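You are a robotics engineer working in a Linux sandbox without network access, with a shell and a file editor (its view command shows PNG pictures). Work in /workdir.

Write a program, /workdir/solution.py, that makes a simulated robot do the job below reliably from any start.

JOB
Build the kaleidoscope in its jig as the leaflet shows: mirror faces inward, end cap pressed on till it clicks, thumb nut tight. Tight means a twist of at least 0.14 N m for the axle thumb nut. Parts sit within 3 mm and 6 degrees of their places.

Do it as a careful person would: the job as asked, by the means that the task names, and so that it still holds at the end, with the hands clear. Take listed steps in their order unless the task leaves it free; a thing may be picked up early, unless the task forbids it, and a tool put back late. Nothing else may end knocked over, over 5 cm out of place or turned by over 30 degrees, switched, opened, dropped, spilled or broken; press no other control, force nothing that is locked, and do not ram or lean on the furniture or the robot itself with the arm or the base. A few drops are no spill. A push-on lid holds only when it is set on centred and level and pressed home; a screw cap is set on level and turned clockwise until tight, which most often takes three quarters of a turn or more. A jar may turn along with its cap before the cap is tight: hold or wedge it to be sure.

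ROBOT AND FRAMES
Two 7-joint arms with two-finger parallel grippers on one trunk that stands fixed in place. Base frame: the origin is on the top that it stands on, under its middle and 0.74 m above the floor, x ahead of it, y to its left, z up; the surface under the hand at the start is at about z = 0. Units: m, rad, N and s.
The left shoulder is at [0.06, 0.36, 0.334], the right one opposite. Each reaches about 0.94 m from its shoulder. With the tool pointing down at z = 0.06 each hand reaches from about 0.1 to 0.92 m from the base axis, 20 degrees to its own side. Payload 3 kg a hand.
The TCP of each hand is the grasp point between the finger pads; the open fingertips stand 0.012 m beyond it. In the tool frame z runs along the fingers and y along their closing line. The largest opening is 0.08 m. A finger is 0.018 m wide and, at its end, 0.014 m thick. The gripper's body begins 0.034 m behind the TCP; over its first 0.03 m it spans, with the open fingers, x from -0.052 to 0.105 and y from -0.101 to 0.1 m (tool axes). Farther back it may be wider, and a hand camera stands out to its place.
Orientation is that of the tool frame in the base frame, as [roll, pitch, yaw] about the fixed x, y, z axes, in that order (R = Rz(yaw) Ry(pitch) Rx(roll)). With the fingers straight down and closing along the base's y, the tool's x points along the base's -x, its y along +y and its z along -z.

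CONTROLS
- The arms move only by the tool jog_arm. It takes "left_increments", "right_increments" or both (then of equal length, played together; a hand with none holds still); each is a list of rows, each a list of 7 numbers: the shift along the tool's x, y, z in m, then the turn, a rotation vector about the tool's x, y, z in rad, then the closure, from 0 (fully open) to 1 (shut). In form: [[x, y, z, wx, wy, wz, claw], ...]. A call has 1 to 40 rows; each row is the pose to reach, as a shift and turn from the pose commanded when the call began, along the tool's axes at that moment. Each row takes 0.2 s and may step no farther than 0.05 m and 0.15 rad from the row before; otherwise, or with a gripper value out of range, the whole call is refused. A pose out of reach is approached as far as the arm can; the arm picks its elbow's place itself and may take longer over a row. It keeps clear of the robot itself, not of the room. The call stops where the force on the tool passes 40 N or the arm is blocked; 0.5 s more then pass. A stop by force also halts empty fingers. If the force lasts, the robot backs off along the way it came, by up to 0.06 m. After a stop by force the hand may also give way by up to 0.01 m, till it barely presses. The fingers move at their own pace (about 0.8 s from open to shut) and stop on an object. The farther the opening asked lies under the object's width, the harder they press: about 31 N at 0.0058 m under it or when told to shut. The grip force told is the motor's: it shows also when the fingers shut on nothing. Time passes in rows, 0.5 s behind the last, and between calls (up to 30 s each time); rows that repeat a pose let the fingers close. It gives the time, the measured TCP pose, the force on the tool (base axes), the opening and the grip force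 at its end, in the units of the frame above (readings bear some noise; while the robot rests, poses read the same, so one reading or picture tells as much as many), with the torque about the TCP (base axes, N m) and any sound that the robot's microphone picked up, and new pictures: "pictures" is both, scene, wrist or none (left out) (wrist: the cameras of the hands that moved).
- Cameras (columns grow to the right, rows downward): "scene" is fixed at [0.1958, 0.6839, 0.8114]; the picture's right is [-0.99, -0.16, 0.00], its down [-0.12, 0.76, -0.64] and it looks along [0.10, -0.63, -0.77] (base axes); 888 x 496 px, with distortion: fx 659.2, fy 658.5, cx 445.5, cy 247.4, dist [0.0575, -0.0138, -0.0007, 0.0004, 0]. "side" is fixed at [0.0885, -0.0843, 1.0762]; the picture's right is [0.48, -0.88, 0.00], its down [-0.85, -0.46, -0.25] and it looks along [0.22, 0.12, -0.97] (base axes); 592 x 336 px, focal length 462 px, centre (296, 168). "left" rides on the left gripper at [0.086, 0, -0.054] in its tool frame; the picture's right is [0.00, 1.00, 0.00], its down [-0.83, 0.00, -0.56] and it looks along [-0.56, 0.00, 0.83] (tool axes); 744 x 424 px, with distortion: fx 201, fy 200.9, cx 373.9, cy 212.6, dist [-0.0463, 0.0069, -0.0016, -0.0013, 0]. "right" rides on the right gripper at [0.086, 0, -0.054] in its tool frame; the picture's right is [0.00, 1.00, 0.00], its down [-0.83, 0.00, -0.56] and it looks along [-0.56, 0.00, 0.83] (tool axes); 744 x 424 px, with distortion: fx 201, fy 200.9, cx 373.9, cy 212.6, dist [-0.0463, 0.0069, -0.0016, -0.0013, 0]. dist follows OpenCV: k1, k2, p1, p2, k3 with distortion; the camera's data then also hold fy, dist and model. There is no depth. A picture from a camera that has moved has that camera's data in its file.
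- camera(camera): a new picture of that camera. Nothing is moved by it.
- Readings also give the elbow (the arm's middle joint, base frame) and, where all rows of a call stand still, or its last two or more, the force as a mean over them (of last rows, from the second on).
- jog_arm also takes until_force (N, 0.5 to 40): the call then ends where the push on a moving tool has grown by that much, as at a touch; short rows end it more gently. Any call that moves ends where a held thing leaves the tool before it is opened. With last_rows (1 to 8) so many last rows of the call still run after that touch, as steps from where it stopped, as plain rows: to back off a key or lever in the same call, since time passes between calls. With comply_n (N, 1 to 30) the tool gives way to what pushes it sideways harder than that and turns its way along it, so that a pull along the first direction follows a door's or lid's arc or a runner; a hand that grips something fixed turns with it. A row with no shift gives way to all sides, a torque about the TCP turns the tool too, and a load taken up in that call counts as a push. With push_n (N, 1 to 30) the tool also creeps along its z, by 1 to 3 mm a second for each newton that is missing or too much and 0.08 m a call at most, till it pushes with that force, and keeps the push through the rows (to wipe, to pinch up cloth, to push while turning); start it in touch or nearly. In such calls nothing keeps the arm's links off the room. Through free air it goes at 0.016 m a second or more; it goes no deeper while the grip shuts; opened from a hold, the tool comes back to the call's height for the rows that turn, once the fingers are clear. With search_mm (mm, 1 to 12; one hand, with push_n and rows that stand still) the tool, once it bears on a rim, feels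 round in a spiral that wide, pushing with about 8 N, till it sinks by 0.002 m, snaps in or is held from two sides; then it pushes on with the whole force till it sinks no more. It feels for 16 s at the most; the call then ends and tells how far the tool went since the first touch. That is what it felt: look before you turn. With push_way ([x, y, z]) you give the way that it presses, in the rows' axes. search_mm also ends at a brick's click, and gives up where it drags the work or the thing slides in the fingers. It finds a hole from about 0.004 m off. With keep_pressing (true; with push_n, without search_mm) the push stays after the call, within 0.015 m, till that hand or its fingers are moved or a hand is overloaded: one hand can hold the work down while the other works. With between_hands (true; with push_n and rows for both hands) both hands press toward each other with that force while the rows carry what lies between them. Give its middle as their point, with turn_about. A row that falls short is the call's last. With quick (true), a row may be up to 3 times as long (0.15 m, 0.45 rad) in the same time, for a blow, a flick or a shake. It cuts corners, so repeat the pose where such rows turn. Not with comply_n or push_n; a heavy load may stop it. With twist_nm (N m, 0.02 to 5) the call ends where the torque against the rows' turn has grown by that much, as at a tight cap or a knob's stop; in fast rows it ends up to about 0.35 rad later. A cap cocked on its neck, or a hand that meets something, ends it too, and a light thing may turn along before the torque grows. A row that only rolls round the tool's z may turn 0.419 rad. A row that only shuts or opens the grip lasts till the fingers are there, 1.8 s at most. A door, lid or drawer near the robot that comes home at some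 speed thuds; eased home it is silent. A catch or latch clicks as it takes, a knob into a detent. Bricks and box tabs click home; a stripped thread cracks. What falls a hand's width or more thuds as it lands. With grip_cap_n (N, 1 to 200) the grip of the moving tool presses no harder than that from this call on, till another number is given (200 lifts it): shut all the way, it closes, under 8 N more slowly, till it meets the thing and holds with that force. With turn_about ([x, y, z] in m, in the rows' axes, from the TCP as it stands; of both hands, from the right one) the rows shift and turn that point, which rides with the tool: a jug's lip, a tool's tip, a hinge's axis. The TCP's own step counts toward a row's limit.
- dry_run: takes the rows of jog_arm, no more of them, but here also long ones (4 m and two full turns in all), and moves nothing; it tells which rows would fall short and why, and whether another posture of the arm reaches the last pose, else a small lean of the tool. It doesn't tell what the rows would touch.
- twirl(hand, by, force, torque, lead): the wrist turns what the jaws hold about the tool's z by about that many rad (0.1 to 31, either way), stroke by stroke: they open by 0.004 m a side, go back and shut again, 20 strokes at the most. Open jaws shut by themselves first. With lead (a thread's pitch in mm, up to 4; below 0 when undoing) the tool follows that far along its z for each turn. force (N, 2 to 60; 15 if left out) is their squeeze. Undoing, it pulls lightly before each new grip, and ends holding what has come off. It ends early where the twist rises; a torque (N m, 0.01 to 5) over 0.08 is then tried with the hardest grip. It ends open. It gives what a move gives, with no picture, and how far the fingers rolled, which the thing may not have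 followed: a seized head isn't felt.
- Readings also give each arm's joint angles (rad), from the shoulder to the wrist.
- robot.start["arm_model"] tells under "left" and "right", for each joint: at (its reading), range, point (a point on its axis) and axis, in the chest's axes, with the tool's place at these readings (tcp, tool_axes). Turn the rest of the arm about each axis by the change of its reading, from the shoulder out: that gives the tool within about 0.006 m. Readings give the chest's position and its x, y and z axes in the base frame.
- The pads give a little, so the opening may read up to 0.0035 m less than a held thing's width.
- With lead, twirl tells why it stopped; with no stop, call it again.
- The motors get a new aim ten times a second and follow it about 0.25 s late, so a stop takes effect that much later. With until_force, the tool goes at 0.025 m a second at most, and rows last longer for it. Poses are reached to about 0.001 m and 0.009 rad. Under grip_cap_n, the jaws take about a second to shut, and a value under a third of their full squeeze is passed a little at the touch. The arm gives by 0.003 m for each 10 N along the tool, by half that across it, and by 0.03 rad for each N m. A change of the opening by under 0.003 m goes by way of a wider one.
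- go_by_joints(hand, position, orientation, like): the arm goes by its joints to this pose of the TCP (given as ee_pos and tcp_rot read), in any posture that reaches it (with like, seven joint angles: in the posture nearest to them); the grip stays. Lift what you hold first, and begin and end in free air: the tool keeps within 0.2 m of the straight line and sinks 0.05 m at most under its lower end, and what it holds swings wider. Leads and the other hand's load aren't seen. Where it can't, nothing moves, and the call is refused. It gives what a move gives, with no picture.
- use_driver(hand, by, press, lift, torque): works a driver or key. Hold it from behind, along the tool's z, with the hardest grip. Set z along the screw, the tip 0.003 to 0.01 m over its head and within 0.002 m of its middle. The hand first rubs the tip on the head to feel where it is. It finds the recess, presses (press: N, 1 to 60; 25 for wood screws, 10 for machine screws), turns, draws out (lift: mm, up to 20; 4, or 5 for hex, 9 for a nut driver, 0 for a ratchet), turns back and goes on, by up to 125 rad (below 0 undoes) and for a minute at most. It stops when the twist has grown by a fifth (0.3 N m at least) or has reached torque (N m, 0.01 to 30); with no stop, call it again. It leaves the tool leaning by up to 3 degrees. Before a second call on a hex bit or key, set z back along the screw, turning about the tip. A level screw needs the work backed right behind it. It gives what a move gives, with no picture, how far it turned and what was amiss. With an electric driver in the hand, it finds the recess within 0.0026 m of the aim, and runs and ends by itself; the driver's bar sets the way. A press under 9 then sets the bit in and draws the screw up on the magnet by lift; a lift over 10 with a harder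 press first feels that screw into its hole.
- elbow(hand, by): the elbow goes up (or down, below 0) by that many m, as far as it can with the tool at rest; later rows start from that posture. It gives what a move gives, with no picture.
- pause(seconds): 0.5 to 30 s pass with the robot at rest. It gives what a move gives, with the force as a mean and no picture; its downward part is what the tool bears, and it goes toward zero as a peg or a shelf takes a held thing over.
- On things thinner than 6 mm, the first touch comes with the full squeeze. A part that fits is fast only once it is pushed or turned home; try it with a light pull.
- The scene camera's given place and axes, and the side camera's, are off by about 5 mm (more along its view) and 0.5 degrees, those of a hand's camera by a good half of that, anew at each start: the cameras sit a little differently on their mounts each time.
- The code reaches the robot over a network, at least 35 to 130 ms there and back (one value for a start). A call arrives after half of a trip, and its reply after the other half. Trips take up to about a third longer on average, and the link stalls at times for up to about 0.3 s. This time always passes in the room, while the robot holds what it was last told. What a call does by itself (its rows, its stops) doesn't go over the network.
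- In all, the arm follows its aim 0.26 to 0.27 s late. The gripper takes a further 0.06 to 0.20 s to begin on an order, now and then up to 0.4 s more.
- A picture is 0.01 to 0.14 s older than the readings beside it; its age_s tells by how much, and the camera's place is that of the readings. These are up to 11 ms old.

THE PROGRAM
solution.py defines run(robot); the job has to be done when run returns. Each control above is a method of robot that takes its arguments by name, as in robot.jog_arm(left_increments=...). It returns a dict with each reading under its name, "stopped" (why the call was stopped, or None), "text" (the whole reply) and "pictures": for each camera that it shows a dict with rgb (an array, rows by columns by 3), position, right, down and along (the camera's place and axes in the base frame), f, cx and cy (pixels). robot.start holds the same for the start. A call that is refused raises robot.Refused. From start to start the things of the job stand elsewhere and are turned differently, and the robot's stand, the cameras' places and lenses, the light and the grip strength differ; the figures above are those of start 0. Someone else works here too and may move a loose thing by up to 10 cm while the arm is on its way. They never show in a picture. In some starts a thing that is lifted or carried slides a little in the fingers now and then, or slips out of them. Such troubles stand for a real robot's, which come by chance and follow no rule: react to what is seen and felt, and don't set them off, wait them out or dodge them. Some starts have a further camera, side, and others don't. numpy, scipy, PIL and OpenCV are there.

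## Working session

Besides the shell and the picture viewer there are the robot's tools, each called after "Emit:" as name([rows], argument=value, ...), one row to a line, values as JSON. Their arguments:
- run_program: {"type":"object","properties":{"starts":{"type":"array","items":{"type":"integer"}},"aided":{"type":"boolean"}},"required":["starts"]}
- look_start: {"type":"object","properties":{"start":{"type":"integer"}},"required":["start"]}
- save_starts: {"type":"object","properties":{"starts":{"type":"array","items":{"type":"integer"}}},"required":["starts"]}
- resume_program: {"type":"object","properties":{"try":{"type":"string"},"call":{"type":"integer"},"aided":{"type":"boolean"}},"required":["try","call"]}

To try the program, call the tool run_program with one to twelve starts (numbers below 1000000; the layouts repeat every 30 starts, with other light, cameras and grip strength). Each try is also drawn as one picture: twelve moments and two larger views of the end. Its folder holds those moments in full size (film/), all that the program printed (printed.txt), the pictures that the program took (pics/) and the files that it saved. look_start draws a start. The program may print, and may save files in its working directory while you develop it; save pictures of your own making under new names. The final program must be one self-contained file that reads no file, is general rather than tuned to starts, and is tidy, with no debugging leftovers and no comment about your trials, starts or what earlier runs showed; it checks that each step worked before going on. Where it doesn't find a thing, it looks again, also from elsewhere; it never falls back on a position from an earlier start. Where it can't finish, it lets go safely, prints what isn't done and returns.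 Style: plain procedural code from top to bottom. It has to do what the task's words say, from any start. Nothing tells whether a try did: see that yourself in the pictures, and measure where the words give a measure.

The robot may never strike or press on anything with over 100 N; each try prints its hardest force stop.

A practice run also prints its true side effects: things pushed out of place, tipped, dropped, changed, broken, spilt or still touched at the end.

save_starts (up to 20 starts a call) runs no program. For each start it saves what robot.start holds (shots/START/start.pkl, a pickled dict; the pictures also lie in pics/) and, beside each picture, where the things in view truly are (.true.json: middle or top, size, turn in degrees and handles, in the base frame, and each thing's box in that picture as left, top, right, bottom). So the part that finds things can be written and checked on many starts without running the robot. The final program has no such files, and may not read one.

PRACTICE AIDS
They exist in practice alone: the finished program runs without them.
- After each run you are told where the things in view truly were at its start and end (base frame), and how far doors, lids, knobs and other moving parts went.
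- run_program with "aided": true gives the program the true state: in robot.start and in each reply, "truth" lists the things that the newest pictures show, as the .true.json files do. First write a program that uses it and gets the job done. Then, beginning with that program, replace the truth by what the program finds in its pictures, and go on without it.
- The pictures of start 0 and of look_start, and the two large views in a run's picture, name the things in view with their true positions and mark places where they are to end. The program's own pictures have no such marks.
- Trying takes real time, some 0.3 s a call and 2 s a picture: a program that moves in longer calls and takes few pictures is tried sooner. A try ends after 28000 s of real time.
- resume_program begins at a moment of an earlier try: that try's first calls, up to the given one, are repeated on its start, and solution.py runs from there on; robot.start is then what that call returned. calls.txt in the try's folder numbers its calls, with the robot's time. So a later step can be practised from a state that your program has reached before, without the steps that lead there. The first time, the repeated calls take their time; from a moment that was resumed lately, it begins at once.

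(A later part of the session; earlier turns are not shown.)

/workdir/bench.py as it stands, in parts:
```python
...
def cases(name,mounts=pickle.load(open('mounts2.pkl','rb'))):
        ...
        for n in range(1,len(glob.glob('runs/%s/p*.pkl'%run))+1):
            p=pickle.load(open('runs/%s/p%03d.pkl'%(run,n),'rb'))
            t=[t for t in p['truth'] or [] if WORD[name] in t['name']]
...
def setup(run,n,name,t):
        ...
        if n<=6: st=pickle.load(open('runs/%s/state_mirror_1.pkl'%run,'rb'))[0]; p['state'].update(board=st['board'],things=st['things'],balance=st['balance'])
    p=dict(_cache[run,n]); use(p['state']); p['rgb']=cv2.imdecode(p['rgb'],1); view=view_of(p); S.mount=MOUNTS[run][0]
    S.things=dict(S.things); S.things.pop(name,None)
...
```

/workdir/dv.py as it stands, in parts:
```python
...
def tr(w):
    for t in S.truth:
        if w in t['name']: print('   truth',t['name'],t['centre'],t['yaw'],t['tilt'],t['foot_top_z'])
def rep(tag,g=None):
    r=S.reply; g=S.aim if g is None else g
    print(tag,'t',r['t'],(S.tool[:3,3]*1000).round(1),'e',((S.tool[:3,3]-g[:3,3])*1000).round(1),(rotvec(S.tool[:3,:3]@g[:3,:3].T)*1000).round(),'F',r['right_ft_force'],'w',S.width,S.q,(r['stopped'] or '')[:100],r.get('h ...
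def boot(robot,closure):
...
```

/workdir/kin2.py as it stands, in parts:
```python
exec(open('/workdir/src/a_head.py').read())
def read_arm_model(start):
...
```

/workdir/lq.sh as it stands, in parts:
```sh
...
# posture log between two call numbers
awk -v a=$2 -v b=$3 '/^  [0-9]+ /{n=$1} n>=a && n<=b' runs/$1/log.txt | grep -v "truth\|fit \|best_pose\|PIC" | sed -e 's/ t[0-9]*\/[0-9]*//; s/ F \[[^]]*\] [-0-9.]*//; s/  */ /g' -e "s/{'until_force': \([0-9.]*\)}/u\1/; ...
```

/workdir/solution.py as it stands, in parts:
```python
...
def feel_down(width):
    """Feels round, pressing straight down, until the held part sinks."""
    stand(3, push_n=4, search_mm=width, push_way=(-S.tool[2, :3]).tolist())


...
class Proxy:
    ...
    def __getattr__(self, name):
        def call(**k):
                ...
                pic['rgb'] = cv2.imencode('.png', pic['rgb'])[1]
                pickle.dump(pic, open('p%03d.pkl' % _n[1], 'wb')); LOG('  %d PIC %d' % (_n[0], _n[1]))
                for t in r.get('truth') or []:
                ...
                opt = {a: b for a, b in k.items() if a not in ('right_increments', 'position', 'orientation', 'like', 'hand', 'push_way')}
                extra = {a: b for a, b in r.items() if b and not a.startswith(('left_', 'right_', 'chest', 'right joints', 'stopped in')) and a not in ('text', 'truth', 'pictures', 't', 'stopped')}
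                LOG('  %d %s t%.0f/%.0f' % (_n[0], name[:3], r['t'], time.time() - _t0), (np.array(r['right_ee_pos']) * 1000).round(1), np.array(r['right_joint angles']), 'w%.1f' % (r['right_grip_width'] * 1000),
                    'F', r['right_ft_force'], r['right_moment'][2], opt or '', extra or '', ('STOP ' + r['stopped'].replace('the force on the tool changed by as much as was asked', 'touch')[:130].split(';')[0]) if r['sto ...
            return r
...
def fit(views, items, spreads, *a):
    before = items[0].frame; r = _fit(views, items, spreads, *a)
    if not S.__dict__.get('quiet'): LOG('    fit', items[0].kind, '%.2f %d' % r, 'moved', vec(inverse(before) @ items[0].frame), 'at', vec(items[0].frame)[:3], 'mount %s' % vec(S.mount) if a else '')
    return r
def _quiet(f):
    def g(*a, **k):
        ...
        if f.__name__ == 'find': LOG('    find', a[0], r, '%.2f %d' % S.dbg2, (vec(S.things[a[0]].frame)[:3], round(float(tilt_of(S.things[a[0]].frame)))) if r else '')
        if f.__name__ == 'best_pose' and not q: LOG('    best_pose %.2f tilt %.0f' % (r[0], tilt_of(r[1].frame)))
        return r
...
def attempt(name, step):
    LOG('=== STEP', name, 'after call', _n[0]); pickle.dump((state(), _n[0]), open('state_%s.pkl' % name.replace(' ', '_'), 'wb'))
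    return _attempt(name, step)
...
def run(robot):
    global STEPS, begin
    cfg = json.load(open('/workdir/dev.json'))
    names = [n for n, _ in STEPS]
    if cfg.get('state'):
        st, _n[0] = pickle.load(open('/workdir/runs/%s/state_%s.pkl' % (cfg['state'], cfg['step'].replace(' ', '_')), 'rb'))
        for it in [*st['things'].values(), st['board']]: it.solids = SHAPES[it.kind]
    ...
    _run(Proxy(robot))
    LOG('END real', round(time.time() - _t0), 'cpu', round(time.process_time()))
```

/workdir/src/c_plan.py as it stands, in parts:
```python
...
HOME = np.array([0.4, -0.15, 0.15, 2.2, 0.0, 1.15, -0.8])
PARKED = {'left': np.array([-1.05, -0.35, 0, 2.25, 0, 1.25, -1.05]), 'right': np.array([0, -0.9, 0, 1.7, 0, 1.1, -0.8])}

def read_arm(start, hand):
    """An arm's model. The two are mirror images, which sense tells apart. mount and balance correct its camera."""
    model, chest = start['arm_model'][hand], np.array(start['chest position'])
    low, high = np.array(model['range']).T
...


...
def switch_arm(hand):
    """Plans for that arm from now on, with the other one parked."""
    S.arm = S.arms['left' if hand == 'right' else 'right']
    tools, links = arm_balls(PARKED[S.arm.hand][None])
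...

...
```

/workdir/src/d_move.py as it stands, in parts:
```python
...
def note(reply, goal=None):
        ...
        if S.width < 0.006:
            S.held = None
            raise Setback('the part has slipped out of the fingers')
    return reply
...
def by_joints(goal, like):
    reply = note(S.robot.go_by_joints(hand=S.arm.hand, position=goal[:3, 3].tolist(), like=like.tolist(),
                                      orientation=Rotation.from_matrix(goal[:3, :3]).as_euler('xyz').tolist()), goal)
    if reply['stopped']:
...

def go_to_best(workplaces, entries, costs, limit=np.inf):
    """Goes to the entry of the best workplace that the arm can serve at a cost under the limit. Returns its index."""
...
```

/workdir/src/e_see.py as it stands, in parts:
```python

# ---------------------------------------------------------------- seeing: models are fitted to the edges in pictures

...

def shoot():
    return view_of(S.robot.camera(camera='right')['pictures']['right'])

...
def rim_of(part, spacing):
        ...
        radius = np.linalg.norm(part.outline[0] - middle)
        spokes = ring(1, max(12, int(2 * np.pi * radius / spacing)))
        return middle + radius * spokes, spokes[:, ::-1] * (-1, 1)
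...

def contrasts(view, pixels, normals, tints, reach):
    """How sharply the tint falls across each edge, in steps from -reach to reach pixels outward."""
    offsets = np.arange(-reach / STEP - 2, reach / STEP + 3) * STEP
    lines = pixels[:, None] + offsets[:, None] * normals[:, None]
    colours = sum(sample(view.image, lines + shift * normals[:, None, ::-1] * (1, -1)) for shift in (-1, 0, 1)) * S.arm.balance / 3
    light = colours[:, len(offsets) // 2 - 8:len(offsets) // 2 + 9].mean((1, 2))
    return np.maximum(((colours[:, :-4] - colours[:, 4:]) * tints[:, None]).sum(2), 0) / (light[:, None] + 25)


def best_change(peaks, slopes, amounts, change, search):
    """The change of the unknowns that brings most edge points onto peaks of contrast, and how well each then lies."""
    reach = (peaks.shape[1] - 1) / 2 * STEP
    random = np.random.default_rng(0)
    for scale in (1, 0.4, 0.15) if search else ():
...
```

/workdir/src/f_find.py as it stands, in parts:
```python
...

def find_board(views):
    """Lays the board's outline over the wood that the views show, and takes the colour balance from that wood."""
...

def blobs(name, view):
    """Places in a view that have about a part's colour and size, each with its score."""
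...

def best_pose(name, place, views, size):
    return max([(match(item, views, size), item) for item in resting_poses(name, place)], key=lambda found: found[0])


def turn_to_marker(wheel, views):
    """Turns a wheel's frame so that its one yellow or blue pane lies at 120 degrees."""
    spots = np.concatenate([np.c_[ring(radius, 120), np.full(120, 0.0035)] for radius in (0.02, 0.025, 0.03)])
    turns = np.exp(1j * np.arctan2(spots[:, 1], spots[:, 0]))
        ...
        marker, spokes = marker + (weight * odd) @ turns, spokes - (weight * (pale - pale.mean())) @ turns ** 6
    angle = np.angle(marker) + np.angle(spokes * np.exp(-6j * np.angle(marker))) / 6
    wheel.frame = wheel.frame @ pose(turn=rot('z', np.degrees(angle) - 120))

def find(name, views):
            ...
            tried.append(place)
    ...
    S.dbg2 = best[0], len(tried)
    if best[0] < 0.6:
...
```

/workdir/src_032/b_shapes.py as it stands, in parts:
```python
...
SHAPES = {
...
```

View /workdir/v/a.png

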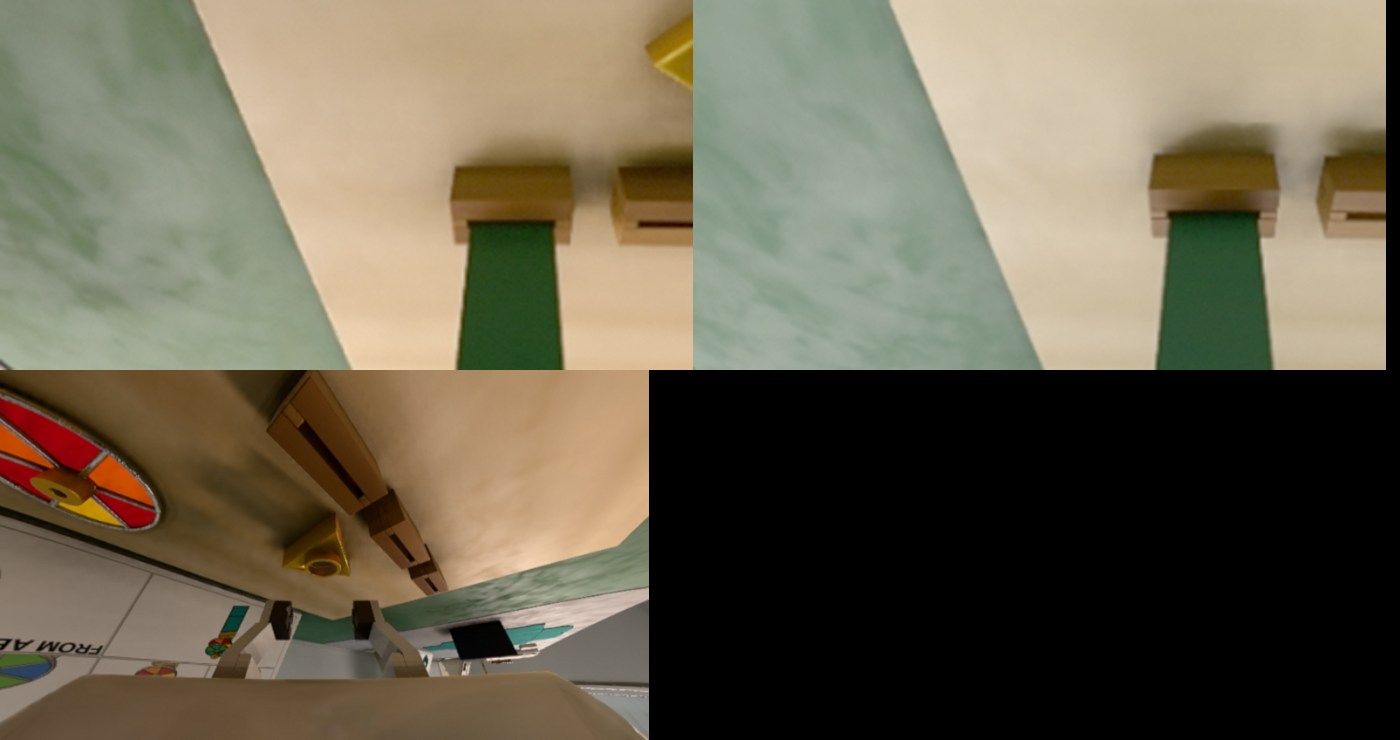

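```bash
cd /workdir && python - <<'E'
p='src/e_see.py'; s=open(p).read()
a=s.index("def contrasts(view"); b=s.index("def best_change")
s=s[:a]+'''def contrasts(view, pixels, normals, tints, reach):
    """How sharply the tint falls across each edge, in steps from -reach to reach pixels outward. Brass may glare instead."""
    offsets = np.arange(-reach / STEP - 2, reach / STEP + 3) * STEP
    lines = pixels[:, None] + offsets[:, None] * normals[:, None]
    colours = sum(sample(view.image, lines + shift * normals[:, None, ::-1] * (1, -1)) for shift in (-1, 0, 1)) / 3
    glaring = (tints == BRASS).all(1)[:, None] & (np.roll(colours[..., 0], 3, 1)[:, :-4] > 240)
    colours = colours * S.arm.balance
    falls = colours[:, :-4] - colours[:, 4:]
    light = colours[:, len(offsets) // 2 - 8:len(offsets) // 2 + 9].mean((1, 2))
    return np.maximum((falls * tints[:, None]).sum(2), glaring * np.maximum(falls.mean(2), 0)) / (light[:, None] + 25)


'''+s[b:]
s=s.replace("spokes = ring(1, max(12, int(2 * np.pi * radius / spacing)))","spokes = ring(1, max(12, int(2 * np.pi * (radius + 0.001) / spacing)))")
s=s.replace('''def shoot():
    return view_of(S.robot.camera(camera='right')['pictures']['right'])''','''def shoot():
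    return view_of(note(S.robot.camera(camera=S.arm.hand), S.aim)['pictures'][S.arm.hand])''')
open(p,'w').write(s)

p='src/f_find.py'; s=open(p).read()
a=s.index("def find_board"); b=s.index("def blobs")
s=s[:a]+'''def find_board(view):
    """Lays the board's outline over the wood that a view shows. Tells whether it fits."""
    xs, ys = np.arange(0.05, 0.65, 0.005), np.arange(-0.7, 0.7, 0.005)
    points, colours = from_above(view, xs, ys, 0)
    red, green, blue = np.moveaxis(colours, -1, 0) + 1
    wooden = (red > 0.97 * green) & (red < 1.4 * green) & (red > 1.15 * blue)
    votes = in_sight(view, points.reshape(-1, 3)).reshape(wooden.shape) * np.where(wooden, 1.0, -1.0)
    size = (2 * BOARD_HALF / 0.005).astype(int)
    inner, outer = [cv2.boxFilter(votes, -1, (int(size[1] + more), int(size[0] + more)), normalize=False, borderType=cv2.BORDER_CONSTANT)
                    for more in (0, 16)]
    row, column = np.unravel_index(np.argmax(2 * inner - outer), votes.shape)
    S.board.frame = pose((xs[row], ys[column], 0))
    share, count = fit([view], [S.board], [(8, 8, 0, 0, 0, 1)], (3, 3, 3, 0.2, 0.2, 0.2))
    return share > 0.6 and count > 150


def colours_at(view, points, own=None):
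    """The balanced colours at those of the points that are in sight."""
    return (sample(view.image, project(view, points)[None])[0] * S.arm.balance)[in_sight(view, points, own)]


def balance_colours(views):
    points = apply(S.board.frame, [(x, y, BOARD_TOP + 0.001) for x in np.arange(-0.14, 0.15, 0.02) for y in np.arange(-0.34, 0.35, 0.02)])
    wood = np.median(np.concatenate([colours_at(view, points) for view in views]), axis=0)
    S.arm.balance = S.arm.balance * WOOD / wood * wood.mean()


'''+s[b:]
s=s.replace('''def best_pose(name, place, views, size):
    return max([(match(item, views, size), item) for item in resting_poses(name, place)], key=lambda found: found[0])
''','''def overlaps(item):
    """Whether a thing would stand right in another loose part."""
    return any(np.linalg.norm(middle_of(item) - middle_of(other)) < 0.8 * max(PARTS[name].radius, PARTS[item.kind].radius)
               for name, other in S.things.items() if name in PARTS)


def best_pose(name, place, views, size):
    found = [(match(item, views, size) - 0.25 * overlaps(item), item) for item in resting_poses(name, place)]
    return max(found, key=lambda found: found[0])
''')
s=s.replace('''def turn_to_marker(wheel, views):
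    """Turns a wheel's frame so that its one yellow or blue pane lies at 120 degrees."""''','''def turn_to_marker(wheel, views, nearly=False):
    """Turns a wheel's frame so that its one yellow or blue pane lies at 120 degrees; if it nearly does, by the spokes alone."""''')
s=s.replace("np.full(120, 0.0035)","np.full(120, 0.004)")
s=s.replace('''    angle = np.angle(marker) + np.angle(spokes * np.exp(-6j * np.angle(marker))) / 6
''','''    angle = np.radians(120) if nearly else np.angle(marker)
    angle += np.angle(spokes * np.exp(-6j * angle)) / 6
''')
s=s.replace("len(tried) < 8 and best[0] < 0.8 and","len(tried) < 10 and best[0] < 0.85 and").replace("    if best[0] < 0.6:\n        return False","    if best[0] < 0.68:\n        return False")
open(p,'w').write(s)
E
cat > src/g_look.py <<'E'


# ---------------------------------------------------------------- looking round

# Places for the right camera in the board's frame, each with the hand's yaws to choose from and its lean. The left one mirrors them.
LOOKOUTS = (((0, -0.22, 0.34), (60, 90, 30, 0), 34), ((0.003, 0.003, 0.31), (90, 60, 120), 34),
            ((0.06, -0.16, 0.36), (180, 160, 140), 20), ((0.02, 0.15, 0.37), (200, 180, 160), 30), ((0.086, 0, 0.32), (180, 160), 0),
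            ((-0.12, -0.1, 0.3), (30, 0, 60), 34), ((0.1, -0.3, 0.3), (0, 30, 60), 34), ((-0.08, 0.2, 0.33), (60, 30, 90), 34),
            ((0.13, 0.1, 0.33), (120, 90, 60), 34), ((-0.08, -0.32, 0.28), (0, -30, 30), 45))
MIRRORS = ['mirror 1', 'mirror 2', 'mirror 3']


def look_from(eye, yaws, lean):
    """A list with the view from a place, empty if the arm cannot get there."""
    turns = [rot('z', S.arm.sense * yaw) @ rot('y', lean) @ DOWN for yaw in yaws]
    tools = np.array([pose(eye - turn @ CAMERA, turn) for turn in turns])
    try:
        go_to_best(tools, tools, np.where(hand_gap(tools, S.width) > 0.012, 0.3 * np.arange(len(tools)), np.inf), 2.0)
    except NoWay:
        return []
    return [shoot()]


def look_from_lookout(eye, yaws, lean):
    return look_from(apply(S.board.frame, np.multiply(eye, (1, S.arm.sense, 1))), yaws, lean)


def in_holder(index):
    return S.board.frame @ pose((*np.multiply(HOLDERS[index], MM), 0.1382))


def lay_out_board():
    """Puts the jig, the barrel and the mirrors where the board holds them."""
    S.things.update(jig=thing('jig', S.board.frame), barrel=thing('barrel', S.board.frame))
    S.things.update({name: thing('mirror', in_holder(index), (1, 1, 0.1, 0.3, 0.5, 0.7)) for index, name in enumerate(MIRRORS)})


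def tour(slack):
    """Sets the camera's colours and mount right by the board and the barrel, which may be off by slack. Returns the views."""
    views = [view for lookout in LOOKOUTS[:5] for view in look_from_lookout(*lookout)]
    if len(views) < 3:
        raise Setback('the camera cannot be brought round the board')
    balance_colours(views)
    fit(views, [S.board], [np.multiply(slack, (4, 4, 0, 0, 0, 0.5))], (3, 3, 3, 0.4, 0.4, 0.4))
    if slack:
        lay_out_board()
    fixtures = [S.board, S.things['jig'], S.things['barrel']]
    if fit(views, fixtures, [np.multiply(slack, (1, 1, 0, 0, 0, 0.2))] * 3, (1, 1, 1, 0.1, 0.1, 0.1))[0] < 0.7:
        raise Setback('the board and the barrel do not look as they should')
    S.arm.calibrated = True
    return views


def survey(_):
    """Finds the board and the parts with the right hand's camera."""
    use_hand('right')
    for eye in ((0.35, -0.05, 0.47), (0.33, -0.17, 0.52), (0.33, 0.08, 0.52)):
        views = look_from(np.array(eye), (0, 30), 34)
        if views and find_board(views[0]):
            break
    else:
        raise Setback('the board is not to be seen')
    lay_out_board()
    views += tour(1)
    for name in PARTS:
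        find(name, views)


def take_over(hand):
    """Goes on with that hand, whose camera is first set right if it has not been used yet."""
    use_hand(hand)
    if not S.arm.calibrated:
        review(tour(0))


def locate(name, lookouts=LOOKOUTS):
    """Looks for a loose part from one place after another. Tells whether it was found."""
    views = []
    for lookout in lookouts:
        views = views[-2:] + look_from_lookout(*lookout)
        review(views, name)
        if name in S.things:
            return True
    return False


def review(views, wanted=None):
    """Checks the loose parts against fresh views, and looks in them for those that are not where they were.

    Only the wanted part is given up for lost where it is neither seen in its place nor found elsewhere.
    """
    for name in PARTS:
        if name in S.seated or name == S.held_name:
            continue
        item = S.things.get(name)
        if item:
            frame = item.frame
            share, count = fit(views, [item], [1.5 * item.doubt])
            item.frame = frame
            if share > 0.55 or count < 12:
                continue
        if not find(name, views) and item and name != wanted:
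            S.things[name] = item


def look_closely(name, first):
    """Makes sure of a lying thing's place from just above it."""
    view, item = shoot(), S.things[name]
    before = middle_of(item)
    quality = match(item, [view], 2)
    if name in MIRRORS:
        red, green, blue = np.median(colours_at(view, apply(item.frame, MIRROR_FACE), item), axis=0)
        if quality < 0.5 or green < 1.1 * max(red, blue):
            raise Setback('no dark mirror back is to be seen in the holder')
        return
    if first:
        del S.things[name]
        other_quality, other = best_pose(name, middle_of(item), [view], 2)
        S.things[name] = other if other_quality > max(quality + 0.04, 0.6) else item
        if 'wheel' in name:
            turn_to_marker(S.things[name], [view])
    if first or quality < 0.55:
        review([view], name)
    if S.things.get(name) is not item or quality < 0.55 or np.linalg.norm(middle_of(item) - before) > 0.006:
        raise Setback(f'the {name} does not lie as it did')


def look_at_load():
    """Measures how the held thing sits in the fingers: about as before, or else slid. Tells whether it was seen."""
    view, item = shoot(), S.held
    before, tool_axes, found = item.frame, np.abs(S.grip[:3, :3]), []
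    angular = np.array([1, 1, item.kind in ('cap', 'mirror')])
    near = np.r_[1, 1, 0.4 * angular[2], (0.4, 1.5, 0.7) @ tool_axes * angular * angular[2]]
    far = np.r_[(3, 1, 3) @ tool_axes, (2, 5, 4) @ tool_axes * angular]
    for spread, handicap in ((near, 0), (0.6 * far, 0.04), (1.4 * far, 0.05)):
        item.frame = before
        found.append((fit([view], [item], [spread])[0] - handicap, item.frame))
        if found[-1][0] > 0.96:
            break
    share, item.frame = max(found, key=lambda found: found[0])
    if share < 0.5:
        item.frame = before
        return False
    if 'wheel' in item.kind:
        turn_to_marker(item, [view], nearly=True)
    S.grip = inverse(S.tool) @ item.frame
    return True
E
cat > src/h_hand.py <<'E'


# ---------------------------------------------------------------- picking up and putting down

WALLS = dict(zip(MIRRORS, (0, -120, -240)))
# The heights of the parts' feet in their seats; the nut's is where its thread begins to bite.
SEAT_HEIGHTS = {'cap': 0.122, 'red wheel': 0.151, 'spacer': 0.165, 'green wheel': 0.175, 'nut': 0.1945}
NUT_HOME = 0.1895
# Yaws of the right hand that the wrist reaches comfortably over the barrel.
EASY_YAWS = (-75, 205)
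# A grip of this cost or more only serves to set a part down somewhere better.
DETOUR = 2.0


def seats_of(name):
    """The frames that a part may have in its seat, in the barrel's frame."""
    if name in MIRRORS:
        return np.array([pose(turn=rot('z', WALLS[name])) @ pose((0.0113, 0, 0.137))])
    place = SEAT_HEIGHTS[name] * UP + (name != 'cap') * AXLE
    return np.array([pose(place, rot('z', yaw)) for yaw in range(0, 360, {'cap': 120, 'spacer': 20, 'nut': 20}.get(name, 360))])


def seat_costs(name, grips):
    """How awkward each grip is at each of the part's seats; infinite where it will not do."""
    costs = []
    for seat in seats_of(name):
        tools = S.things['barrel'].frame @ seat @ grips
        yaws = (S.arm.sense * np.degrees(np.arctan2(-tools[:, 0, 1], tools[:, 1, 1])) + 115) % 360 - 115
        lean = 180 - tilt_of(tools)
        good = (EASY_YAWS[0] < yaws) & (yaws < EASY_YAWS[1]) & (lean < (28 if name == 'cap' else 9)) | (name in MIRRORS)
        if name == 'cap':
            good[good] = hand_gap(tools[good], 0.036, (name, *MIRRORS), load=False) > 0.003 if good.any() else []
        costs.append(np.where(good, (lean / 60 + np.abs(yaws - 70) / 500) * (name in PARTS), np.inf))
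    return np.array(costs)


def grip(height, yaw, lean):
    """The tool's pose round an upright part, with the fingertips' lowest corner at that height."""
    sine = np.sin(np.radians(lean))
    return pose(turn=rot('z', yaw)) @ pose((-0.007 * sine, 0, height + 0.009 * abs(sine)), rot('y', lean) @ DOWN) @ pose((0, 0, -0.012))


def grips_for(name):
    """The tool's possible poses in a lying thing's frame, their costs and the opening for them."""
    item = S.things[name]
    if name in MIRRORS:
        leans = (30, 25) if WALLS[name] == 0 else (-20, -15)
        return np.array([pose((0, 0, 0.001), rot('z', 180) @ rot('y', lean) @ DOWN) for lean in leans]), np.array([0, 0.5]), 0.044
    part, leans = PARTS[name], (0, 10, 20, 30, 38, 45, -10, -20)
    if tilt_of(item.frame) < 45:
        grips = np.array([grip(part.grip_at, yaw, lean) for lean, yaw in product(leans, range(0, 360, 15))])
    else:
        ground = pose(middle_of(item) - part.radius * UP, rot('z', np.degrees(np.arctan2(item.frame[1, 2], item.frame[0, 2]))))
        grips = inverse(item.frame) @ ground @ np.array([grip(part.radius - 0.0055, yaw, lean) for lean, yaw in product(leans, range(0, 360, 90))])
    opening = part.width + 0.012
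    works = item.frame @ grips
    gaps = np.minimum.reduce([hand_gap(shifted(works, lift * UP), opening, (name,)) for lift in (0, 0.02, 0.04, 0.06)])
    costs = np.minimum(seat_costs(name, grips).min(0), DETOUR + (180 - tilt_of(grips)) / 30)
    return grips, np.where(gaps > 0.003, costs + 100 * np.maximum(0.0075 - gaps, 0), np.inf), opening


def effort(name):
    """What it costs the arm at work to take a lying thing and bring it to its seat."""
    grips, costs, _ = grips_for(name)
    works = S.things[name].frame @ grips
    options = options_for(works, shifted(works, 0.06 * UP), costs, np.inf)
    if not options:
        return np.inf
    cost, index, _ = options[0]
    works = S.things['barrel'].frame @ seats_of(name) @ grips[index]
    there = options_for(works, shifted(works, 0.12 * UP), seat_costs(name, grips[index:index + 1])[:, 0], 3.0)
    return cost + (there[0][0] if there else DETOUR)


def best_hand(name):
    """The hand that deals with a lying thing most easily, and what that costs."""
    hand, q = S.arm.hand, S.q
    costs = {hand: effort(name) + S.failures[name, hand]}
    if costs[hand] > 1.5:
        other = OTHER[hand]
        switch_arm(other)
        S.q = PARKED[other]
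        costs[other] = effort(name) + S.failures[name, other] + 0.2
        switch_arm(hand)
        S.q = q
    return min(costs.items(), key=lambda pair: pair[1])


def pick(name):
    """Takes a thing up with the best hand and the best grip that it allows."""
    if name not in S.things and not (name in PARTS and locate(name)):
        raise Setback(f'the {name} is not to be found')
    take_over(best_hand(name)[0])
    item = S.things[name]
    grips, costs, opening = grips_for(name)
    set_opening(opening)
    works = item.frame @ grips
    chosen = grips[go_to_best(works, shifted(works, 0.06 * UP), costs)]
    planned = item.frame
    for first, height in ((True, 0.028), (False, 0.0)):
        look_closely(name, first)
        if np.linalg.norm(rotvec(planned[:3, :3].T @ item.frame[:3, :3])) > 0.2:
            raise Setback(f'the {name} is turned otherwise than it seemed')
        if jog(shifted(item.frame @ chosen, height * UP), step=0.005, force=4):
            raise Setback(f'the fingers touched something on the way to the {name}')
    set_opening(0)
    if not 0.008 < S.width < opening - 0.006:
        set_opening(opening)
        raise Setback(f'the fingers did not close on the {name}')
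    S.held, S.held_name, S.grip, item.lay = S.things.pop(name), name, inverse(S.tool) @ item.frame, item.frame[:3, :3]
    S.grip[1, 3] = inverse(chosen)[1, 3]
    if jog(shifted(S.aim, 0.06 * UP), step=0.005, force=10):
        raise Setback(f'the {name} caught on something')


def lower(height, force=3, step=0.003):
    """Lowers the held thing till its frame is at that height or it touches. Tells whether it touched."""
    return jog(shifted(S.aim, (height - (S.aim @ S.grip)[2, 3]) * UP), step, force)


def feel_down(width):
    """Feels round, pressing straight down, until the held part sinks."""
    stand(3, push_n=4, search_mm=width, push_way=(-S.tool[2, :3]).tolist())


def let_go(frame, opening):
    """Opens the fingers; the thing is then taken to have that frame."""
    S.held.frame = frame
    S.things[S.held_name], S.held, S.held_name = S.held, None, None
    set_opening(opening)


def free_spots(name):
    """The best few places on the board to set a part down at."""
    spots = apply(S.board.frame, [(x, y, BOARD_TOP) for x in np.arange(-0.1, 0.11, 0.02) for y in np.arange(-0.3, 0.31, 0.02)])
    others = np.concatenate([apply(item.frame, skin_of(item)) for item in S.things.values()])
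    room = np.linalg.norm(spots[:, None, :2] - others[:, :2], axis=-1).min(1) - PARTS[name].radius
    from_axle, from_base = [np.linalg.norm((spots - place)[:, :2], axis=1) for place in (apply(S.things['barrel'].frame, AXLE), S.arm.point[0])]
    cost = 30 * np.maximum(0.055 - room, 0) + 20 * np.maximum(0.17 - from_axle, 0) + 10 * np.maximum(np.abs(from_base - 0.5) - 0.15, 0)
    cost += np.linalg.norm(apply(inverse(S.board.frame), spots)[:, :2] - (0.04, -0.19), axis=1)
    best = []
    for index in np.argsort(cost):
        if len(best) < 3 and room[index] > 0.012 and all(np.linalg.norm(spots[index] - other) > 0.05 for other in best):
            best.append(spots[index])
    return best


def put_down():
    """Sets the held part down in the open: upright if the grip allows, else as it lay."""
    item, name = S.held, S.held_name
    look_at_load()
    turns = [(spin(np.radians(tilt) * S.grip[1, :3]), abs(tilt) / 8) for tilt in ((0, 10, -10, 20, -20, 26, -26) if PARTS[name].radius < 0.02 else (0,))]
    frames, costs = [], []
    for (rank, spot), (turn, cost), yaw in product(enumerate(free_spots(name)), turns + [(item.lay, 8)], range(0, 360, 30)):
        frame = pose(turn=rot('z', yaw) @ turn)
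        frames.append(shifted(frame, spot - apply(frame, skin_of(item))[:, 2].min() * UP))
        costs.append(cost + rank / 2 + (np.abs((yaw - yaw_of(item.frame) + 180) % 360 - 180) / 900))
    works = np.array(frames) @ inverse(S.grip)
    gaps = hand_gap(works, S.width + 0.014, load=False)
    index = go_to_best(works, shifted(works, 0.05 * UP), np.where(gaps > 0.003, costs, np.inf))
    review([shoot()])
    if hand_gap(shifted(works[index:index + 1], 0.006 * UP), S.width + 0.014)[0] < 0.002:
        raise Setback('something lies where the part was to go')
    lower(frames[index][2, 3] - 0.004, force=2, step=0.004)
    upright = tilt_of(item.frame) < 45
    item.doubt = np.array((1, 1, 0, 0, 0, 3 * (name == 'cap')) if upright else (0, 1, 1, 3, 0, 0))
    let_go(pose((*middle_of(item)[:2], BOARD_TOP), rot('z', yaw_of(item.frame))) if upright else item.frame, S.width + 0.014)
    rise()


def grip_suits(name):
    return S.held_name == name and np.isfinite(seat_costs(name, inverse(S.grip)[None])).any()


def fetch(name):
    """Ends holding a thing by a grip that suits its seat; one that lies badly is first set down somewhere better."""
    for _ in range(4):
        if not S.held:
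            pick(name)
        if grip_suits(name):
            return
        put_down()
    raise Setback(f'no good grip on the {name} was found')
E
cat > src/i_job.py <<'E'


# ---------------------------------------------------------------- the steps of the job

def carry_to_seat(name, lift):
    """Takes the held thing to a place so far above its seat. Returns the seat's frame."""
    seats = S.things['barrel'].frame @ seats_of(name)
    works = seats @ inverse(S.grip)
    return seats[go_to_best(works, shifted(works, lift * UP), seat_costs(name, inverse(S.grip)[None])[:, 0])]


def line_up(seat, lift, tip=(0, 0, 0)):
    """Looks at the held thing and sets it so far over the seat; tip is the point of it that must be the most exact."""
    if not look_at_load():
        raise Setback('the held part is not seen where it should be')
    if not grip_suits(S.held_name):
        raise Setback('the part has turned in the fingers')
    wanted = shifted(seat, lift * UP)
    goal = wanted @ inverse(S.grip)
    if np.linalg.norm(rotvec(goal[:3, :3].T @ S.tool[:3, :3])) > 0.05 or np.linalg.norm((goal - S.tool)[:2, 3]) > 0.003:
        settle(shifted(goal, max((S.held.frame - wanted)[2, 3], 0) * UP))
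    if jog(goal, step=0.005, force=3):
        raise Setback('the part touched something on the way to its seat')
    for share in (0, 0.7, 0.7):
        miss = (apply(wanted, tip) - apply(S.held.frame, tip)) * (1, 1, 0)
        if np.linalg.norm(miss) < 0.0004:
            break
        goal = shifted(goal, share * miss)
        settle(goal)


def seen_in_seat(name):
    """Whether a picture shows a thing that was just let go in its seat."""
    item, frame = S.things[name], S.things[name].frame
    share, count = fit([shoot()], [item], [(2, 2, 0.3, 0, 0, 3) if name in MIRRORS else (0.5, 0.5, 1.5, 0, 0, 0)])
    off, item.frame = np.linalg.norm((item.frame - frame)[:3, 3]), frame
    return share > 0.4 and count > 8 and off < 0.003


def leave_seated(name, seat, opening):
    """Lets a part go in its seat and checks that it has stayed there."""
    let_go(seat, opening)
    S.seated.append(name)
    rise(0.045)
    if not seen_in_seat(name) and name in PARTS:
        S.seated.remove(name)
        item = S.things['unseen'] = S.things.pop(name)
        found = locate(name, LOOKOUTS[:4])
        del S.things['unseen']
        if found:
            raise Setback(f'the {name} has not stayed in its seat')
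        S.things[name] = item
        S.seated.append(name)


def insert_mirror(name):
    """Slides a mirror down its groove, its dark back against the wall. A miss is felt and tells which way to shift."""
    fetch(name)
    seat = carry_to_seat(name, 0.125)
    outward = 0.0
    for sideways in (0, 0, 0, 0.0012, -0.0012, 0):
        line_up(seat @ pose((outward, sideways, 0)), 0.111, MIRROR_FOOT)
        lower(0.226, force=2.5, step=0.002)
        bottom = apply(S.held.frame, MIRROR_FOOT)[2]
        if bottom > 0.115:
            outward = np.clip(outward + (-0.0009 if bottom > 0.1205 else 0.0009), -0.0018, 0.0018)
        elif look_at_load() and apply(inverse(seat) @ S.held.frame, MIRROR_FOOT)[0] > -0.0022:
            break
        jog(shifted(S.aim, (0.134 - bottom) * UP), step=0.005)
    else:
        raise Setback('the mirror does not find its groove')
    lower(seat[2, 3] - 0.003, force=5, step=0.004)
    if S.held.frame[2, 3] > seat[2, 3] + 0.02:
        raise Setback('the mirror sticks in its groove')
    jog(shifted(S.aim, 0.0015 * UP))
    leave_seated(name, seat, 0.042)


def press_cap(name):
    """Sets the cap over the mirrors' ends and presses it down till it clicks."""
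    fetch(name)
    seat = carry_to_seat(name, 0.09)
    line_up(seat, 0.04)
    line_up(seat, 0.02)
    lower(seat[2, 3] - 0.002, force=3, step=0.002)
    if S.held.frame[2, 3] > seat[2, 3] + 0.009:
        feel_down(3)
    for force in (14, 20, 26):
        lower(seat[2, 3] - 0.008, force=force, step=0.002)
        if S.reply.get('heard') or S.held.frame[2, 3] > seat[2, 3] + 0.009:
            break
    if S.held.frame[2, 3] > seat[2, 3] + 0.002:
        raise Setback('the cap does not go home')
    leave_seated(name, seat, 0.036)


def slide_on_axle(name):
    """Takes a part down the axle till it rests on what is below it. Returns its seat."""
    fetch(name)
    seat = carry_to_seat(name, AXLE_TIP + 0.025 - SEAT_HEIGHTS[name])
    for _ in range(3):
        line_up(seat, AXLE_TIP + 0.007 - seat[2, 3])
        lower(seat[2, 3] - 0.004, force=2.5)
        early = S.held.frame[2, 3] - AXLE_TIP
        if early > 0.001:
            # It has met the axle's tip too soon, so it hangs lower in the fingers than it seemed to.
            S.grip = inverse(S.tool) @ shifted(S.held.frame, -early * UP)
        elif S.held.frame[2, 3] > seat[2, 3] + 0.003:
            feel_down(4)
            lower(seat[2, 3] - 0.004, force=2.5)
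        if S.held.frame[2, 3] < min(seat[2, 3] + 0.008, AXLE_TIP - 0.003):
            return seat
        jog(shifted(S.aim, (AXLE_TIP + 0.012 - S.held.frame[2, 3]) * UP), step=0.005)
    raise Setback(f'the {name} does not go down the axle')


def stack(name):
    leave_seated(name, slide_on_axle(name), PARTS[name].width + 0.012)


def clear_round_barrel(_):
    """Moves parts out into the open that no hand could take once the wheels stand out over them."""
    wheels = {f'{name} to come': thing(name, S.things['barrel'].frame @ seats_of(name)[0]) for name in ('red wheel', 'green wheel')}
    for name in ('spacer', 'green wheel', 'nut'):
        if S.held:
            put_down()
        if name not in S.things and not locate(name):
            raise Setback(f'the {name} is not to be found')
        things = S.things
        if np.linalg.norm((things[name].frame[:3, 3] - apply(things['barrel'].frame, AXLE))[:2]) < 0.14:
            S.things = {**things, **wheels}
            cost = best_hand(name)[1]
            S.things = things
            if cost > 3:
                pick(name)
                put_down()


def twist_held():
    """Grips the nut hard and turns it on by small steps. Returns the highest twist that it bore, in N m."""
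    set_opening(0)
    twists = [0.0]
    while len(twists) < (8 if max(twists) > 0.06 else 4) and max(twists) < 0.22:
        jog(S.aim @ pose(turn=rot('z', 1.5)), force=15)
        twist = reading('moment')[2]
        stand(2)
        twists.append((twist + reading('moment')[2]) / 2)
    set_opening(0.038)
    return max(twists)


def centre_on_nut():
    yaw = np.degrees(np.arctan2(-S.tool[0, 1], S.tool[1, 1]))
    goal = pose(apply(S.things['barrel'].frame, AXLE + (NUT_HOME + 0.016) * UP), rot('z', yaw) @ DOWN)
    if np.linalg.norm((goal - S.tool)[:3, 3]) > 0.004 and jog(goal, step=0.004, force=5):
        raise Setback('the fingers touched something beside the nut')
    settle(goal)


def screw_nut(name):
    """Sets the nut on the axle and spins it down till it is tight."""
    if name not in S.seated:
        let_go(slide_on_axle(name), 0.038)
        S.seated.append(name)
    else:
        set_opening(0.038)
        works = np.array([S.things[name].frame @ grip(0, yaw, 0) for yaw in range(0, 360, 30)])
        go_to_best(works, shifted(works, 0.05 * UP), np.zeros(len(works)))
    for _ in range(6):
        centre_on_nut()
        reply = note(S.robot.twirl(hand=S.arm.hand, by=16, force=15, torque=0.2, lead=0.8))
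        S.closure = float(1 - S.width / 0.08)
        centre_on_nut()
        if twist_held() > (0.15 if reply['stopped'] else 0.19):
            break
    else:
        raise Setback('the nut does not come tight')
    S.things[name].frame = S.things['barrel'].frame @ pose(AXLE + NUT_HOME * UP)
    rise(0.045)
    if not seen_in_seat(name):
        print('The nut is tight, but it is not seen all the way down.')


STEPS = [('survey', survey), *[(name, insert_mirror) for name in MIRRORS], ('cap', press_cap), ('room for the wheels', clear_round_barrel),
         ('red wheel', stack), ('spacer', stack), ('green wheel', stack), ('nut', screw_nut)]


def get_clear():
    """Lifts the hand out from among the things."""
    stand(3)
    if S.closure == 1 and not S.held:
        set_opening(0.04)
    if hand_gap(S.tool[None], S.width)[0] < 0.012:
        rise(0.02)


def succeeds(name, action, *arguments):
    """Does something that may go wrong. Tells whether it worked."""
    try:
        action(*arguments)
        return True
    except (Setback, S.robot.Refused) as setback:
        print(f'{name}: {setback}')
        S.failures[name, S.arm.hand] += 1.5 if isinstance(setback, NoWay) else 0.2
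        return False


def attempt(name, step):
    """Tries a step until it has worked; now and then the part is set down and taken anew. Tells whether it has."""
    for tries in range(1, 10):
        if succeeds(name, step, name) or (name in S.seated and name != 'nut'):
            return True
        succeeds(name, get_clear) or succeeds(name, get_clear)
        if S.held and tries % 2 == 0 and not succeeds(name, put_down):
            succeeds(name, get_clear)
    return False


def begin(robot):
    vars(S).clear()
    vars(S).update(robot=robot, arms={hand: read_arm(robot.start, hand) for hand in PARKED}, board=thing('board', pose((0.38, -0.15, 0))),
                   things={}, seated=[], failures=Counter(), held=None, held_name=None, closure=0.0)
    switch_arm('left')
    note(robot.start)


def run(robot):
    begin(robot)
    left = [name for name, _ in STEPS]
    for name, step in STEPS:
        if not attempt(name, step):
            break
        left.remove(name)
    for _ in range(3):
        if S.held and not succeeds('setting down', put_down):
            succeeds('setting down', get_clear)
    succeeds('parking', get_clear)
    succeeds('parking', park)
    print('Not done: ' + ', '.join(left) if left else 'The kaleidoscope is built.')
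E
python - <<'E'
p='/workdir/src/a_head.py'; s=open(p).read()
s=s.replace('"""Builds the kaleidoscope in its jig with the right arm, guided by that hand\'s camera and by touch."""','"""Builds the kaleidoscope in its jig, one hand at a time, guided by that hand\'s camera and by touch."""')
s=s.replace("from itertools import product","from collections import Counter\nfrom itertools import product")
open(p,'w').write(s)
p='/workdir/src/b_shapes.py'; s=open(p).read()
s=s.replace("SHAPES = {","MIRROR_FOOT = np.array([0, 0, -0.122])\nMIRROR_FACE = np.array([(0.001, y, z) for y in (-0.009, 0, 0.009) for z in np.arange(-0.11, 0, 0.02)])\nSHAPES = {")
open(p,'w').write(s)
p='/workdir/src/c_plan.py'; s=open(p).read()
s=s.replace("PARKED = {","OTHER = {'left': 'right', 'right': 'left'}\nPARKED = {").replace("S.arms['left' if hand == 'right' else 'right']","S.arms[OTHER[hand]]")
open(p,'w').write(s)
p='/workdir/src/d_move.py'; s=open(p).read()
s=s.replace("            S.held = None\n","            S.held = S.held_name = None\n").replace("def go_to_best(workplaces, entries, costs, limit=np.inf)","def go_to_best(workplaces, entries, costs, limit=np.inf)")
open(p,'w').write(s)
E
cat > dev_tail.py <<'E'


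# ================================================================ development hooks
import json, os, pickle, time
np.set_printoptions(precision=2, suppress=True, linewidth=220)
_log = [None]; _n = [0, 0]; _t0 = time.time()
def LOG(*a):
    if _log[0] is None: _log[0] = open('log.txt', 'w')
    print(*a, file=_log[0], flush=True)
def vec(f): return np.r_[f[:3, 3] * 1000, np.degrees(rotvec(f[:3, :3]))]
def state():
    st = {k: v for k, v in vars(S).items() if k not in ('robot', 'dbg', 'dbg2')}
    st['reply'] = {k: v for k, v in S.reply.items() if k not in ('pictures', 'text', 'arm_model')}
    return st
class Proxy:
    def __init__(self, robot): self.r = robot; self.start = robot.start; self.Refused = robot.Refused
    def __getattr__(self, name):
        def call(**k):
            h = S.arm.hand
            try: r = getattr(self.r, name)(**k)
            except self.Refused as e:
                LOG('  - REFUSED', name, h, np.array(k.get('position', 0)) * 1000, np.array(k.get('like', 0)), 'from', S.q, str(e)[:100]); raise
            _n[0] += 1
            if name == 'camera':
                _n[1] += 1; pic = dict(r['pictures'][k['camera']]); pic['state'] = state(); pic['truth'] = r.get('truth')
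                pic['state']['tool'] = pose(r[h + '_ee_pos'], Rotation.from_euler('xyz', r[h + '_tcp_rot']).as_matrix())
                pic['rgb'] = cv2.imencode('.png', pic['rgb'])[1]
                pickle.dump(pic, open('p%03d.pkl' % _n[1], 'wb')); LOG('  %d PIC %d' % (_n[0], _n[1]), 'drift', (pic['state']['tool'] - S.tool)[:3, 3] * 1000)
                for t in r.get('truth') or []:
                    w = S.held.kind.split()[0] if S.held else '-'
                    if w in t['name'] and t['centre'][2] > .085: LOG('      truth', t['name'], t['centre'], t['yaw'], t['tilt'], t['foot_top_z'])
            else:
                opt = {a: b for a, b in k.items() if 'incr' not in a and a not in ('position', 'orientation', 'like', 'hand', 'push_way')}
                extra = {a: b for a, b in r.items() if b and not a.startswith(('left_', 'right_', 'chest', 'right joints', 'left joints', 'stopped in')) and a not in ('text', 'truth', 'pictures', 't', 'stopped')}
                LOG('  %d %s%s t%.0f/%.0f' % (_n[0], name[:3], h[0].upper(), r['t'], time.time() - _t0), (np.array(r[h + '_ee_pos']) * 1000).round(1), np.array(r[h + '_joint angles']), 'w%.1f' % (r[h + '_grip_width'] * 1000),
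                    'F', r[h + '_ft_force'], r[h + '_moment'][2], opt or '', extra or '', ('STOP ' + r['stopped'].replace('the force on the tool changed by as much as was asked', 'touch')[:130].split(';')[0]) if r['stopped'] else '')
            return r
        return call
_fit = fit
def fit(views, items, spreads, *a):
    before = items[0].frame; r = _fit(views, items, spreads, *a)
    if not S.__dict__.get('quiet'): LOG('    fit', items[0].kind, '%.2f %d' % r, 'moved', vec(inverse(before) @ items[0].frame), 'at', vec(items[0].frame)[:3], 'mount %s' % vec(S.arm.mount) if a else '')
    return r
def _quiet(f):
    def g(*a, **k):
        q = S.__dict__.get('quiet'); S.quiet = True
        try: r = f(*a, **k)
        finally: S.quiet = q
        if f.__name__ == 'find': LOG('    find', a[0], r, '%.2f %d' % S.dbg2, (vec(S.things[a[0]].frame)[:3], round(float(tilt_of(S.things[a[0]].frame)))) if r else '')
        if f.__name__ == 'best_pose' and not q: LOG('    best_pose %.2f tilt %.0f' % (r[0], tilt_of(r[1].frame)))
        if f.__name__ == 'effort': LOG('    effort', a[0], S.arm.hand, '%.2f' % r)
        return r
    return g
find, best_pose, review, effort = _quiet(find), _quiet(best_pose), _quiet(review), _quiet(effort)
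def _logged(f):
    def g(*a, **k):
        LOG('>', f.__name__, *[x if isinstance(x, str) else round(x, 3) for x in a if isinstance(x, (str, float))]); return f(*a, **k)
    return g
pick, put_down, line_up, locate, get_clear, carry_to_seat, seen_in_seat, park = map(_logged, (pick, put_down, line_up, locate, get_clear, carry_to_seat, seen_in_seat, park))
_print = print
def print(*a, **k):
    if 'file' not in k: LOG('PRINT', *a); a = [str(x)[:70] for x in a]
    _print(*a, **k)
_attempt = attempt
def attempt(name, step):
    LOG('=== STEP', name, 'after call', _n[0]); pickle.dump((state(), _n[0]), open('state_%s.pkl' % name.replace(' ', '_'), 'wb'))
    return _attempt(name, step)
_run = run
def run(robot):
    global STEPS, begin
    cfg = json.load(open('/workdir/dev.json'))
    if cfg.get('exp'): exec(open('/workdir/' + cfg['exp']).read(), globals())
    names = [n for n, _ in STEPS]
    if cfg.get('state'):
        st, _n[0] = pickle.load(open('/workdir/runs/%s/state_%s.pkl' % (cfg['state'], cfg['step'].replace(' ', '_')), 'rb'))
        for it in [*st['things'].values(), st['board']]: it.solids = SHAPES[it.kind]
        STEPS = STEPS[names.index(cfg['step']):]
        def begin(robot): vars(S).update(st); S.robot = robot
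    STEPS = [s for s in STEPS if s[0] not in cfg.get('skip', [])]
    if cfg.get('until'): STEPS = STEPS[:[n for n, _ in STEPS].index(cfg['until']) + 1]
    _run(Proxy(robot))
    LOG('END real', round(time.time() - _t0), 'cpu', round(time.process_time()))
E
./build.sh && python - <<'E'
import re
s=open('/workdir/st.py').read()
s=s.replace("""    vars(S).clear(); vars(S).update(st)
""","""    vars(S).clear(); vars(S).update(st)
    if 'arms' not in st:
        start=pickle.load(open('/workdir/shots/0/start.pkl','rb')) if not _start else _start[0]
        _start[:]=[start]
        S.arms={h:read_arm(start,h) for h in PARKED}; switch_arm('right'); S.arm.mount=st['mount']; S.arm.balance=st['balance']
        S.failures=Counter(); S.held_name=S.held and S.held.kind
""").replace("def use(st):","_start=[]\ndef use(st):")
open('/workdir/st.py','w').write(s)
s=open('/workdir/bench.py').read().replace('S.mount=','S.arm.mount='); open('/workdir/bench.py','w').write(s)
E
python bench.py
cat > q11.py <<'E'
import pickle,time,sys
from lay import *
np.set_printoptions(precision=2, suppress=True, linewidth=220)
st=pickle.load(open('shots/0/start.pkl','rb'))
S.arms={h:read_arm(st,h) for h in ('left','right')}; S.seated=[]; S.failures=Counter()
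for s in (15,16,10,0,3,1,2,4):
    B,parts=setup(s); lay_out_board(); out=''
    for name in MIRRORS:
        for hand in ('right','left'):
            switch_arm(hand); S.q=HOME; S.width=.04
            grips,costs,_=grips_for(name); w=S.things[name].frame@grips
            o=options_for(w,shifted(w,.06*UP),costs,np.inf)
            w2=S.things['barrel'].frame@seats_of(name)@grips[0]; o2=options_for(w2,shifted(w2,.12*UP),[0],np.inf)
            out+=' %s%s %s+%s'%(name[-1],hand[0],'%.1f'%o[0][0] if o else '---','%.1f'%o2[0][0] if o2 else '---')
        out+=' |'; del S.things[name]
    print(B[:2].round(2),out)
E
python q11.py
```

```text
red wheel near  n21 share 0.96 min5% 0.92 | along 0.05±0.41 across -0.13±0.23 max 1.2
red wheel far   n37 share 0.98 min5% 0.94 | along 0.19±0.58 across 0.17±0.40 max 1.4
red wheel held  n7 share 0.88 min5% 0.84 | along 0.01±0.43 across 0.02±0.19 max 0.6
green wheel near  n28 share 0.93 min5% 0.88 | along 0.07±0.36 across 0.16±0.19 max 0.8
green wheel far   n41 share 0.97 min5% 0.91 | along 0.42±0.53 across 0.02±0.51 max 1.5
green wheel held  n5 share 0.88 min5% 0.81 | along 0.69±0.49 across -0.05±0.23 max 1.5
cap near  n27 share 0.96 min5% 0.87 | along 0.10±0.39 across -0.11±0.52 max 1.2
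cap far   n43 share 0.96 min5% 0.86 | along 0.52±0.76 across 0.14±0.87 max 2.5
cap held  n20 share 0.95 min5% 0.84 | along 0.72±0.47 across -0.06±0.41 max 1.4
nut near  n30 share 0.93 min5% 0.61 | along 0.13±0.30 across -0.06±0.32 max 1.0
nut far   n44 share 0.99 min5% 0.91 | along 0.15±0.53 across 0.02±0.33 max 1.6
nut held  n4 share 0.93 min5% 0.84 | along 1.47±0.48 across 0.07±0.34 max 2.2
spacer near  n20 share 1.00 min5% 1.00 | along 0.27±0.37 across 0.02±0.19 max 1.2
spacer far   n35 share 0.99 min5% 0.97 | along 0.30±0.38 across 0.10±0.41 max 1.0
spacer held  n11 share 1.00 min5% 0.99 | along 0.61±0.58 across -0.06±0.22 max 1.4
[ 0.32 -0.13]  1r 0.4+1.0 1l 0.4+0.3 | 2r 0.5+1.0 2l 0.4+1.0 | 3r 0.3+0.6 3l 0.4+0.1 |
[ 0.32 -0.03]  1r 0.4+0.3 1l 0.9+0.3 | 2r 0.4+0.2 2l 0.5+1.0 | 3r 0.4+0.7 3l 0.4+0.2 |
[0.32 0.02]  1r 0.8+0.3 1l 1.5+0.3 | 2r 0.3+0.2 2l 0.4+0.7 | 3r 0.3+1.0 3l 0.5+0.2 |
[0.32 0.07]  1r 0.4+0.3 1l 1.3+0.3 | 2r 0.3+0.1 2l 0.5+0.6 | 3r 0.2+1.0 3l 0.6+0.4 |
[ 0.37 -0.13]  1r 0.4+0.4 1l 0.4+0.3 | 2r 0.5+0.3 2l 0.4+1.3 | 3r 0.3+0.6 3l 0.4+0.1 |
[ 0.37 -0.08]  1r 0.5+0.4 1l 0.4+0.3 | 2r 0.3+0.2 2l 0.4+1.2 | 3r 0.4+0.6 3l 0.5+0.1 |
[ 0.37 -0.03]  1r 0.6+0.4 1l 0.4+0.3 | 2r 0.4+0.2 2l 0.4+0.9 | 3r 0.3+0.7 3l 0.5+0.2 |
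[0.37 0.02]  1r 0.7+0.3 1l 0.9+0.4 | 2r 0.3+0.2 2l 0.5+0.7 | 3r 0.2+0.8 3l 0.4+0.2 |
```

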